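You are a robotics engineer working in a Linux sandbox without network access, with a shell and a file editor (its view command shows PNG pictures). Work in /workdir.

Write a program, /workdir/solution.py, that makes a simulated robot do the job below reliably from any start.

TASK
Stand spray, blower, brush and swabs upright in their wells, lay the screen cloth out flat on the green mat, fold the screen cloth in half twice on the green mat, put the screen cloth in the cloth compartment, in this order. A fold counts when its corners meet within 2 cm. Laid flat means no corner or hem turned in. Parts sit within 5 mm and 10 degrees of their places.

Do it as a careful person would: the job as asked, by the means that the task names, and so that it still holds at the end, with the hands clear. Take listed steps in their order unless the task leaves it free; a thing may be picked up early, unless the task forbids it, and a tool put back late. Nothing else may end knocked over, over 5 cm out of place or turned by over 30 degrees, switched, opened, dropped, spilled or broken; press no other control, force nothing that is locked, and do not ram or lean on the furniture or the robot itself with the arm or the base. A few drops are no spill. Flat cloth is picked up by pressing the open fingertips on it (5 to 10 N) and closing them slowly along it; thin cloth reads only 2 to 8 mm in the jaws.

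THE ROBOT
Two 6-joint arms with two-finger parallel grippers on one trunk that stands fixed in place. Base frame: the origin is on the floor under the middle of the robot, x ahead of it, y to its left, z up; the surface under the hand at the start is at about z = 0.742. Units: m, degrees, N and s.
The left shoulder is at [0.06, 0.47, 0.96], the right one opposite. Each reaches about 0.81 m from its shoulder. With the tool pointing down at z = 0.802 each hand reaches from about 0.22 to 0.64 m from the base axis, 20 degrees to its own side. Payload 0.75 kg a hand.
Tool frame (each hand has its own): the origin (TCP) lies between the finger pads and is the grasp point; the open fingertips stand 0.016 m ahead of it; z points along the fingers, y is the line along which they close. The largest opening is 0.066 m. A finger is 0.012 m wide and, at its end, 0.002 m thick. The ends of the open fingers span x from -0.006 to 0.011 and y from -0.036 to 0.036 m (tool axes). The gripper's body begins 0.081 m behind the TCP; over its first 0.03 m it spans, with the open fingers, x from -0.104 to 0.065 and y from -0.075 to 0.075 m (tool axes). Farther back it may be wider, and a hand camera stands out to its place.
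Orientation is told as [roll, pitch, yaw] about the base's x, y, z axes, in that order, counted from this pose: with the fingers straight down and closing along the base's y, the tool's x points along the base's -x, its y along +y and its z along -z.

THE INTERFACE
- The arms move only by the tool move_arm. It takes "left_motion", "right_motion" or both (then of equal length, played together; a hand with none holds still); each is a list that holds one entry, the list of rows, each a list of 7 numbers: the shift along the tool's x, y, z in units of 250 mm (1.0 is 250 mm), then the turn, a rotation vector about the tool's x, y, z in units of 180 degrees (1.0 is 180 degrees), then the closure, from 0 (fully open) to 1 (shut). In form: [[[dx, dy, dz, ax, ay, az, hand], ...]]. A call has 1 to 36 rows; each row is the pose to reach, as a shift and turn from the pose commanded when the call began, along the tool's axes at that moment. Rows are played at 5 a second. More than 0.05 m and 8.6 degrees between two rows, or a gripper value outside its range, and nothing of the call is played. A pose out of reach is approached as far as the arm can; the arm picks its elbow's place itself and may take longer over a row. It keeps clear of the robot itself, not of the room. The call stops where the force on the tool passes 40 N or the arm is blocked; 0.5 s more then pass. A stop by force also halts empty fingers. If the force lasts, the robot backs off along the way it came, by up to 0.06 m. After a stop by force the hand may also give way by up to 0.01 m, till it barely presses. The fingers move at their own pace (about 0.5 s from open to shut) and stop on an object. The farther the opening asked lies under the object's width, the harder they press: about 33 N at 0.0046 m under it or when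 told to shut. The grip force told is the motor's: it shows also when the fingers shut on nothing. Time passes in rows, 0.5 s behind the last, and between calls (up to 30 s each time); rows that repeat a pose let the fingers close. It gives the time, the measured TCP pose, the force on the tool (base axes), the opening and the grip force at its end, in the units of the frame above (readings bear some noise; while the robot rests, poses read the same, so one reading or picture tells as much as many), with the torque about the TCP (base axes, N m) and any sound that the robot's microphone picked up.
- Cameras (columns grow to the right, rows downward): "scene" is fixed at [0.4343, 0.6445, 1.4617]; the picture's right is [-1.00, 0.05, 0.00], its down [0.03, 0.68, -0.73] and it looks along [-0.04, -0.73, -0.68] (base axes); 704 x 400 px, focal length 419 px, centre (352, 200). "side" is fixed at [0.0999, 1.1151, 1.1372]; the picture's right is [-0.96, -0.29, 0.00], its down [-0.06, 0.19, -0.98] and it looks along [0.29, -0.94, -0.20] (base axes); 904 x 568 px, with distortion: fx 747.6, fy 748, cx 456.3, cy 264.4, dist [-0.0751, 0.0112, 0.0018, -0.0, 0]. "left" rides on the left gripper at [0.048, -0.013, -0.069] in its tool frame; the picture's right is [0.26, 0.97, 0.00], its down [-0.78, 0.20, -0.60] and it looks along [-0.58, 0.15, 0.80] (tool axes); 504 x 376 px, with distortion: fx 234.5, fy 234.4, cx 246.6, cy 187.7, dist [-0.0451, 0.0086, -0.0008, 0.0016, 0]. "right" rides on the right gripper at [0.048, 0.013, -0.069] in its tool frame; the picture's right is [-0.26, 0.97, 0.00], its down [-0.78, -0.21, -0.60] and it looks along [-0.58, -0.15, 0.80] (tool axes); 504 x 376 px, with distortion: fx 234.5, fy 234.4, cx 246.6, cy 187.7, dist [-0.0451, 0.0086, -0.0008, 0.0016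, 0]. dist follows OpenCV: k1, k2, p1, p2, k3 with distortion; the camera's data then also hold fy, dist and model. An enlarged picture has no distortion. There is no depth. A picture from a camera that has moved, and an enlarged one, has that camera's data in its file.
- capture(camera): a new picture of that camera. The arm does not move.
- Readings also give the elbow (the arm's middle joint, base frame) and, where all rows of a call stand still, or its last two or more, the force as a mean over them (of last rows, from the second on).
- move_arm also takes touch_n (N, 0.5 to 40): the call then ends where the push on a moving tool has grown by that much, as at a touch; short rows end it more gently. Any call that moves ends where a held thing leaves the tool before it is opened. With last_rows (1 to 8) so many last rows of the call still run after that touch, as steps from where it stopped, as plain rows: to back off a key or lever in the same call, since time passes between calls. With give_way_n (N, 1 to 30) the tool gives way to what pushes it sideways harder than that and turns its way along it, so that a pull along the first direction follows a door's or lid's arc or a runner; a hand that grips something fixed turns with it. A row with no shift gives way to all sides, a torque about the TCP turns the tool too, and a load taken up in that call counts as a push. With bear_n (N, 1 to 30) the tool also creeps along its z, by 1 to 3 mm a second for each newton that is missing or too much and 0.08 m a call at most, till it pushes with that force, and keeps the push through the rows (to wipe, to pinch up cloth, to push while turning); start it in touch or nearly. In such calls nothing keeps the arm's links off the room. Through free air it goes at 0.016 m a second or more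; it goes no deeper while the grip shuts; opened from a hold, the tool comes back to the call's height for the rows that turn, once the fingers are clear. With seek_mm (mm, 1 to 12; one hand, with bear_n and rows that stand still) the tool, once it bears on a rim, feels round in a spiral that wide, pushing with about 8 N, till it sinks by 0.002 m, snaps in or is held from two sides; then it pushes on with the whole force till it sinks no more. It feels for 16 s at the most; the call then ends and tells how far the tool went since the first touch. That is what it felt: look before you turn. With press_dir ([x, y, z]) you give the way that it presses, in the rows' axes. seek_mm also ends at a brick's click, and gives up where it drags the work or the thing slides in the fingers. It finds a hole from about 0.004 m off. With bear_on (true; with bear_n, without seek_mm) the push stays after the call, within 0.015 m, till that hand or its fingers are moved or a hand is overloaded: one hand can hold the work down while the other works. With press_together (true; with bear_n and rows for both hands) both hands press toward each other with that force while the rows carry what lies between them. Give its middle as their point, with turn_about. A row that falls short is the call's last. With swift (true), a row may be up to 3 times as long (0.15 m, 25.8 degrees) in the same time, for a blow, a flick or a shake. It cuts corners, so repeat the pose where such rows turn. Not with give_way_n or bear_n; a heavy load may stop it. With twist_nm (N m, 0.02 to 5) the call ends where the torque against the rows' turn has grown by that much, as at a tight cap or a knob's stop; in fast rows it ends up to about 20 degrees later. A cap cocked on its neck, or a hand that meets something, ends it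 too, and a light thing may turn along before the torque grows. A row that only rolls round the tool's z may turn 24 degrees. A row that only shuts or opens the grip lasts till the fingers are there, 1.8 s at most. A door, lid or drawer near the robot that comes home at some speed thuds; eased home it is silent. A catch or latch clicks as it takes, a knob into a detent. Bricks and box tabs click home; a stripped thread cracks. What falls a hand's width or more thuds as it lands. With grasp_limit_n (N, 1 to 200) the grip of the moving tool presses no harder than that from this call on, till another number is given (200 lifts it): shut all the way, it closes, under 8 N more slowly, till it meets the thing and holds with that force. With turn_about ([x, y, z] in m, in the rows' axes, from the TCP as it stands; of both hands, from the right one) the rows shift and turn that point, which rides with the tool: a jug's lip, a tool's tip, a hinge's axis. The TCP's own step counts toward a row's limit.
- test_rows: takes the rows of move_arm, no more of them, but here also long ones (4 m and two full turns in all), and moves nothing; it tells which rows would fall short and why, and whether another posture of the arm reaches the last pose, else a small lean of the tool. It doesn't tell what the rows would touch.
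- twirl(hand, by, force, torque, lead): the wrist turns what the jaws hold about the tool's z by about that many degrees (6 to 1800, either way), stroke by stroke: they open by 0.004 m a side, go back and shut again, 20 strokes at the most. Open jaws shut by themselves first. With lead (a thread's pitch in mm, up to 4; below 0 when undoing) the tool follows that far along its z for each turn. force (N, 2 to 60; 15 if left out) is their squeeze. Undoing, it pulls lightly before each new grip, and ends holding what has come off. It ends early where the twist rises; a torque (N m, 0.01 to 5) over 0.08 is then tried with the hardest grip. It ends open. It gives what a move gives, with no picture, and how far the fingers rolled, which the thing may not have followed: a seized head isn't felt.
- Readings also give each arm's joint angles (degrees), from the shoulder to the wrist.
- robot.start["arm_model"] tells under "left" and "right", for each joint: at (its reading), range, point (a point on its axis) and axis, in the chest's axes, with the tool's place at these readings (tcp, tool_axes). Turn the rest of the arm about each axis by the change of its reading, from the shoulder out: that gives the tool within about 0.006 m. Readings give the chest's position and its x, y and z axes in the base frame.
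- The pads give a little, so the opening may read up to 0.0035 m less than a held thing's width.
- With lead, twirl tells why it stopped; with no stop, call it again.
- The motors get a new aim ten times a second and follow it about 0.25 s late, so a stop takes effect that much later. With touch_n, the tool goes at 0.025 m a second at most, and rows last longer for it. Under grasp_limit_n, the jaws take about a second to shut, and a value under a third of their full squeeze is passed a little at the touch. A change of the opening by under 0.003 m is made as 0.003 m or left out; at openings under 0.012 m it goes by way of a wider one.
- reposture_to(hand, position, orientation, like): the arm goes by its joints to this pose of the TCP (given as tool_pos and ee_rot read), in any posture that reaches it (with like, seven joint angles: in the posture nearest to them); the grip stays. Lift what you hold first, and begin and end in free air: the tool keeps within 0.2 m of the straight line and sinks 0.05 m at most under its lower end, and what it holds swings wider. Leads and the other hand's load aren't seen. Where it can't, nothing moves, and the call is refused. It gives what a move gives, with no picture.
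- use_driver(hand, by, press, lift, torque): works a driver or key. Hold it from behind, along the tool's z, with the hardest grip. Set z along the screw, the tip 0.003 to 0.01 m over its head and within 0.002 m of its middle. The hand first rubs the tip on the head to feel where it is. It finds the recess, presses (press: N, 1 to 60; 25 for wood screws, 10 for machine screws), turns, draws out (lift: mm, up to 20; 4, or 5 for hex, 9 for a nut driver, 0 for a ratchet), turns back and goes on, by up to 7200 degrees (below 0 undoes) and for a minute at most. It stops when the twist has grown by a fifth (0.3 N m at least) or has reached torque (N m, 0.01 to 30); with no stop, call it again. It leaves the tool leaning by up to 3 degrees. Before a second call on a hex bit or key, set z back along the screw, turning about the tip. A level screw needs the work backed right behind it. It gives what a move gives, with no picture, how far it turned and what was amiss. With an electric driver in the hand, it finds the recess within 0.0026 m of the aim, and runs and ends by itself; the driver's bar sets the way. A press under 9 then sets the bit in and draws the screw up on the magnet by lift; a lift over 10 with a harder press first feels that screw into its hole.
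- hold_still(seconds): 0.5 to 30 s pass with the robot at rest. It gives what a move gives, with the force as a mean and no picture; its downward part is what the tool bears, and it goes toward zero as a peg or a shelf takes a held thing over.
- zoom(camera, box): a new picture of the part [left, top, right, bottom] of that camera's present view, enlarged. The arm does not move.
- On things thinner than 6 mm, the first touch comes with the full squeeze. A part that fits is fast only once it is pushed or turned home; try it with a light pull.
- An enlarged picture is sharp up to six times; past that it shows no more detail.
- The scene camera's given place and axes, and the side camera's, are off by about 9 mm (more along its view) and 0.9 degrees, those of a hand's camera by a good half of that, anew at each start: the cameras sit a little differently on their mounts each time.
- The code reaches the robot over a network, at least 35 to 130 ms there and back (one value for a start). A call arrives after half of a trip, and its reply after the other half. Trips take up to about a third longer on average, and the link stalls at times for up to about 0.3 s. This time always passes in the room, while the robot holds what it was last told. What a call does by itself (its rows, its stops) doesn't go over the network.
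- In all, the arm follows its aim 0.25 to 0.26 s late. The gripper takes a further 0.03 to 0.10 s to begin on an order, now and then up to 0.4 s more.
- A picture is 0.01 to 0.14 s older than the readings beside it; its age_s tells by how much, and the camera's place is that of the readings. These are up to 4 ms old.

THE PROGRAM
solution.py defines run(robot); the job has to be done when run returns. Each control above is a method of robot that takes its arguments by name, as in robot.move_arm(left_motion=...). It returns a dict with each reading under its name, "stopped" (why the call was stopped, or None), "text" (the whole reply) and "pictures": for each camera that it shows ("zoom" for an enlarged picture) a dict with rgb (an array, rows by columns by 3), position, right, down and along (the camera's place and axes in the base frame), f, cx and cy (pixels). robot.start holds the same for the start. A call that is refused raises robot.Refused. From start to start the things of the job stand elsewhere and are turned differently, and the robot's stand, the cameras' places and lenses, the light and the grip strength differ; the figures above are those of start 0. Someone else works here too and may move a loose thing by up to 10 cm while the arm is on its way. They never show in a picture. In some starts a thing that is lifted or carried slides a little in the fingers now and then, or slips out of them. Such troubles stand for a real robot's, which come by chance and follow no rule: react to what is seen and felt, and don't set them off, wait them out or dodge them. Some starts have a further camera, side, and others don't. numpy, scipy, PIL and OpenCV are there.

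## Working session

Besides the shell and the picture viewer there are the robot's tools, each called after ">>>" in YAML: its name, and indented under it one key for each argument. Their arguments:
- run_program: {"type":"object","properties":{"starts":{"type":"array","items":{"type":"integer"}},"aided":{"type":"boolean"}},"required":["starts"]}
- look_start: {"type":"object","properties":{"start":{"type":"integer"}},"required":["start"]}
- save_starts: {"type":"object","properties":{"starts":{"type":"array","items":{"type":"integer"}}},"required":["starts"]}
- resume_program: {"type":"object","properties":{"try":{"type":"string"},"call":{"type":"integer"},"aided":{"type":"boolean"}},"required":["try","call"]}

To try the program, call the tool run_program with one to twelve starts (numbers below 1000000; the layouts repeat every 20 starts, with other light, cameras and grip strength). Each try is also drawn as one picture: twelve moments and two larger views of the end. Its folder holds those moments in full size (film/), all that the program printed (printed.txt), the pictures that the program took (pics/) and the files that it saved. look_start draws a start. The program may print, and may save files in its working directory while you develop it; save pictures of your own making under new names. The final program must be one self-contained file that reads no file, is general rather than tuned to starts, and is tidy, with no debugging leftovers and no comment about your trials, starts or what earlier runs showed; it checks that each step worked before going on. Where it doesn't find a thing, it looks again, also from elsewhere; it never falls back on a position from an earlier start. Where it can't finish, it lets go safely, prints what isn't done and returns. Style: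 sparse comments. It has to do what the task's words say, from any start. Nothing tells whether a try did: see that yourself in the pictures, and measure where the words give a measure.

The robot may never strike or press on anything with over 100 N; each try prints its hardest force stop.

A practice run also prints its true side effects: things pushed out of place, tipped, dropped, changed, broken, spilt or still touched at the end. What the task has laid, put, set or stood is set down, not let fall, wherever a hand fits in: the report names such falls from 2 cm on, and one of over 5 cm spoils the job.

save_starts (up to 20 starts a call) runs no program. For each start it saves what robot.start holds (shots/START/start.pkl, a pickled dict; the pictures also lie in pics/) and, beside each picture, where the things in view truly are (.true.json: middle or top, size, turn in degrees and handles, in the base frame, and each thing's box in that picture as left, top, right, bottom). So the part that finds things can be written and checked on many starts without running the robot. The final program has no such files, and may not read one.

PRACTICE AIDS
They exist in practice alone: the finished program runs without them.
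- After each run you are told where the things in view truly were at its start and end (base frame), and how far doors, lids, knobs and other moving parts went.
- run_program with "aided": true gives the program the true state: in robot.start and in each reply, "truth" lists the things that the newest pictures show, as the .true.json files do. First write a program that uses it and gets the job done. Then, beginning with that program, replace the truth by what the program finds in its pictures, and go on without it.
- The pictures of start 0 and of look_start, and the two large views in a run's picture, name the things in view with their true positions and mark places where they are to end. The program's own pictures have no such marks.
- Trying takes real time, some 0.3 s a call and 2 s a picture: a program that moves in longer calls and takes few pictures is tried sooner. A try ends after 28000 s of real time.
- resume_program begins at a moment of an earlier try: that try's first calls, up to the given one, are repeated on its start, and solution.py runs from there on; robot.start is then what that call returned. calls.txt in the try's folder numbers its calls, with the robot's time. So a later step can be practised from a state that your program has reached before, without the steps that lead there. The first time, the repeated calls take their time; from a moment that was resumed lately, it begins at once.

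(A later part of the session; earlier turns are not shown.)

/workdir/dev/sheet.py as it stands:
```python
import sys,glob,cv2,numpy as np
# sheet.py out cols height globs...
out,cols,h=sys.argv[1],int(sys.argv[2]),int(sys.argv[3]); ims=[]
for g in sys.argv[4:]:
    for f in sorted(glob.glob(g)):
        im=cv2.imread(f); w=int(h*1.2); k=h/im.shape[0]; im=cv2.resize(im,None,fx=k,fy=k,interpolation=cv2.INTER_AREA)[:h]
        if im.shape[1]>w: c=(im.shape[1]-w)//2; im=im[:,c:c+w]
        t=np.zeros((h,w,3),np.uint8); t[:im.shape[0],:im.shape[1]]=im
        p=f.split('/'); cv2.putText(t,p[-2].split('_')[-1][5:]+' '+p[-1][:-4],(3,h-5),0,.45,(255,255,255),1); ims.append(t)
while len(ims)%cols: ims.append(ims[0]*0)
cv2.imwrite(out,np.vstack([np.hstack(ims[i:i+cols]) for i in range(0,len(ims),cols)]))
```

View /workdir/tmp/m1.png

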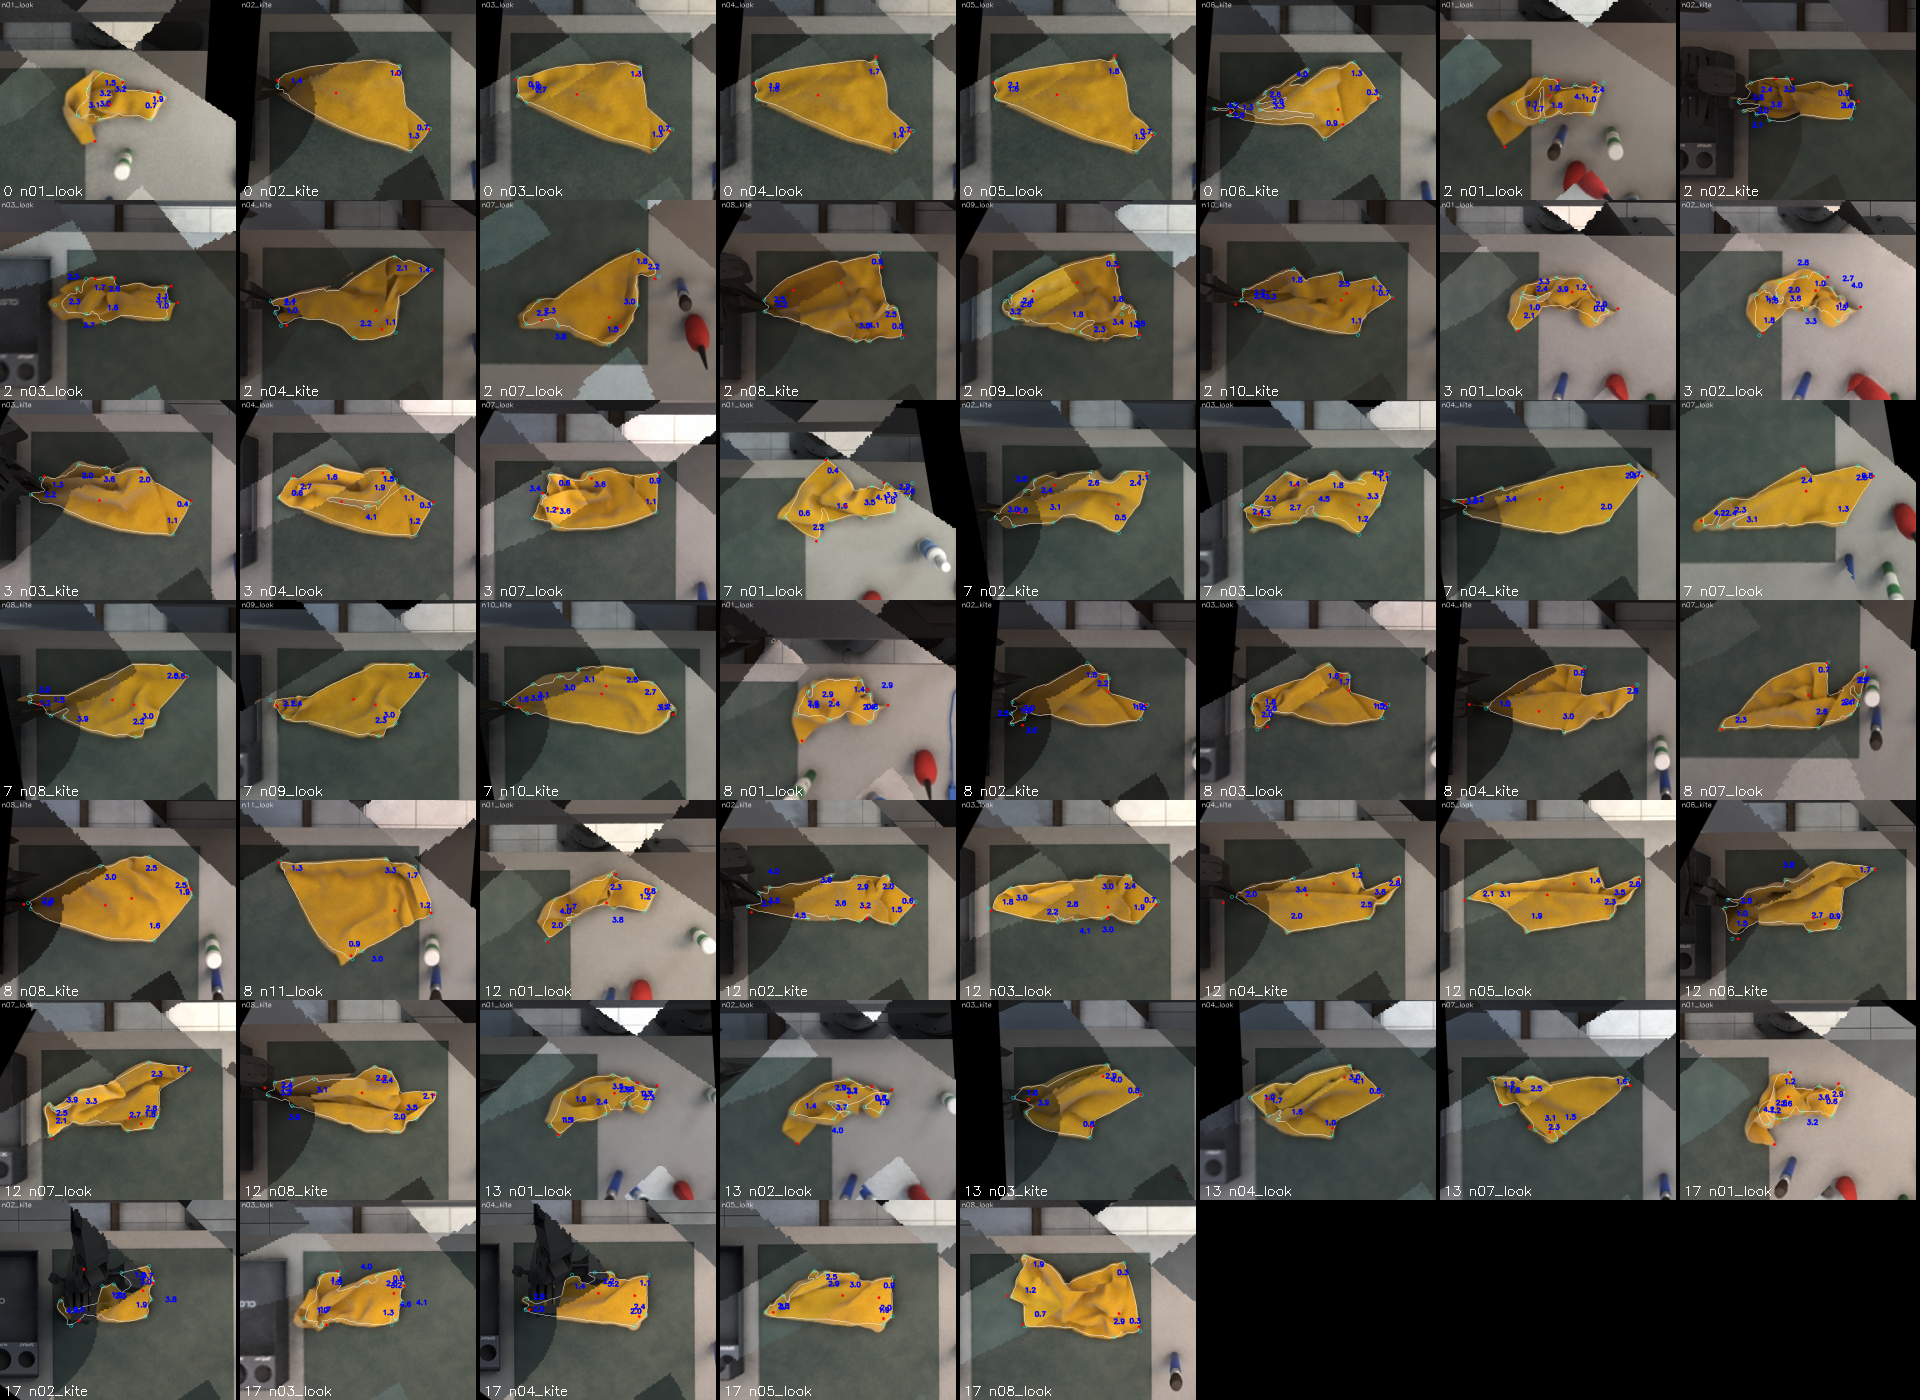

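```bash
cd /workdir && for d in runs/01[2-8]*; do echo $d $(ls $d/*.png | xargs -n1 basename | sed 's/.png//' | tr '\n' ' '); done; cat dev/x7.py dev/x8.py | cut -c1-220
```

```text
runs/012_start1 c0 c1 c2 c3 film n01_look
runs/013_start17 c0 c1 c2 c3 film n01_look n02_up n03_taut n04_taut n05_shaken n06_shaken
runs/014_start1 film n01_slid n02_wiped
runs/015_start1 e0_a e0_b e0_c e0_d e1_a e1_b e1_c e1_d e2_a e2_b e2_c e2_d f0 f1 f2 film n01_end
runs/016_start1 f0 f1 f2 f3 f4 film
runs/017_start1 film g0 g1 g2 g3 g4 n01_end
runs/018_start17 film n01_look n02_taut n03_laid n04_look n05_taut n06_laid n07_look n08_taut n09_laid n10_end
VARIANT=0; CLOSINGS=[(0,20,-20,45,-45,90)]*2; SLACK=0.0
def forces(rig,tag): log(tag,[(rig.reply[s+'_contact_force'],rig.arms[s].pose[0].round(3).tolist(),rig.arms[s].gap) for s in HANDS],rig.robot.time)
def run(robot):
  try:
    one=robot.start['time_s']>255
    rig,th=adopt(robot,'/workdir/runs/011_start%d/cal.ckpt'%(1 if one else 17),142 if one else 125); mat=th['mat']
    let_go(rig); sheet=see_cloth(rig,mat.point([-.02,.04])); note('look',rig,sheet)
    c=true_corners(rig)
    for k in range(4):
        side='left' if c[k,1]>mat.centre[1]+.05 else 'right'; closeup(rig,'c%d'%k,c[k],side)
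    near=sorted(np.argsort(c[:,0])[:2],key=lambda k:-c[k,1]); pair=[sheet.nearest(c[k,:2]) for k in near]
    closings={s:bearing(sheet.centre-v.point)+90 for s,v in zip(HANDS,pair)}
    spots={s:c[k,:2]+.028*unit(sheet.centre-c[k,:2]) for s,k in zip(HANDS,near)}
    routes=pair_plan(rig,mat,spots,closings,sheet.centre)
    pinch(rig,{s:r[0] for s,r in routes.items()},opening=.03); forces(rig,'pinched')
    mid=lambda r:(r[2][0]*.5+r[3][0]*.5+[-.08,0,.04],r[2][1])
    carry(rig,**{s:[r[1],rig.arms[s].reach(np.array([.42,r[3][0][1],1.08]),rig.arms[s].yaw(r[3]))] for s,r in routes.items()})
    box=np.array([[x,y,z] for x in (.38,.46) for y in (-.3,.06) for z in (.76,1.1)])
    note('up',rig,pts=box); forces(rig,'up')
    for k in range(2):
        rig.press('right',2+2*k,rows=8,way=np.array([0,-1.,0])); forces(rig,'stretch'); note('taut',rig,pts=box)
    base={s:a.goal for s,a in rig.arms.items()}
    for vec in ([.05,0,0],[0,0,.05]):
        path={s:[(b[0]+np.array(vec)*k,b[1]) for k in (-1,1,-1,1,-1,1,-1,1,0,0)] for s,b in base.items()}
        log(rig.follow(path,swift=True)); forces(rig,'shaken'); note('shaken',rig,pts=box)
    ys={s:a.goal[0][1] for s,a in rig.arms.items()}
    key=lambda x,z:{s:a.reach(np.array([x,ys[s],z]),a.yaw(routes[s][3]),ahead=TIP) for s,a in rig.arms.items()}
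    carry(rig,**key(.62,1.0)); carry(rig,**key(.46,.80)); note('half',rig); carry(rig,**key(.29,.775)); note('low',rig)
    carry(rig,**key(.305,.755)); let_go(rig,.03); sheet=see_cloth(rig,mat.point([-.02,.04])); note('look',rig,sheet)
    c=true_corners(rig)
    for k in range(4):
        side='left' if c[k,1]>mat.centre[1]+.05 else 'right'; closeup(rig,'d%d'%k,c[k],side)
  except Exception: log(traceback.format_exc())
def run(robot):
  try:
    rig,th=adopt(robot,'/workdir/runs/011_start1/cal.ckpt',142); mat=th['mat']; L,R=rig.arms['left'],rig.arms['right']
    let_go(rig); rig.park('left')
    c=true_corners(rig); spot=c[3,:2]+[-.012,.012]
    touch(rig,'right',any_level(R,spot,0),.004,4); peek(rig,'g0','right',at(spot,.745),.03); slide(rig,'right',np.array([.03,0]),4,.03); rig.lift('right',height=.92); peek(rig,'g1','right',at(spot,.745),.05)
    rig.park('right')
    c=true_corners(rig); spot=c[1,:2]+[.008,.008]
    touch(rig,'left',any_level(L,spot,45),.004,4); peek(rig,'g2','left',at(spot,.745),.03); slide(rig,'left',np.array([-.025,-.025]),4,.03);  peek(rig,'g3','left',at(spot,.745),.04); rig.lift('left',height=.92); peek(rig
    note('end',rig,see_cloth(rig,mat.point([-.02,.0])))
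  except Exception: log(traceback.format_exc())
```

```bash
cd /workdir && python3 dev/sheet.py tmp/m1.png 5 270 'runs/012_start1/c?.png' 'runs/012_start1/n01*.png' 'runs/013_start17/c?.png' 'runs/013_start17/n06*.png' 'runs/018_start17/n*look.png' 'runs/018_start17/n10*.png' 'runs/018_start17/n08*.png'
```

```text
(no output)
```

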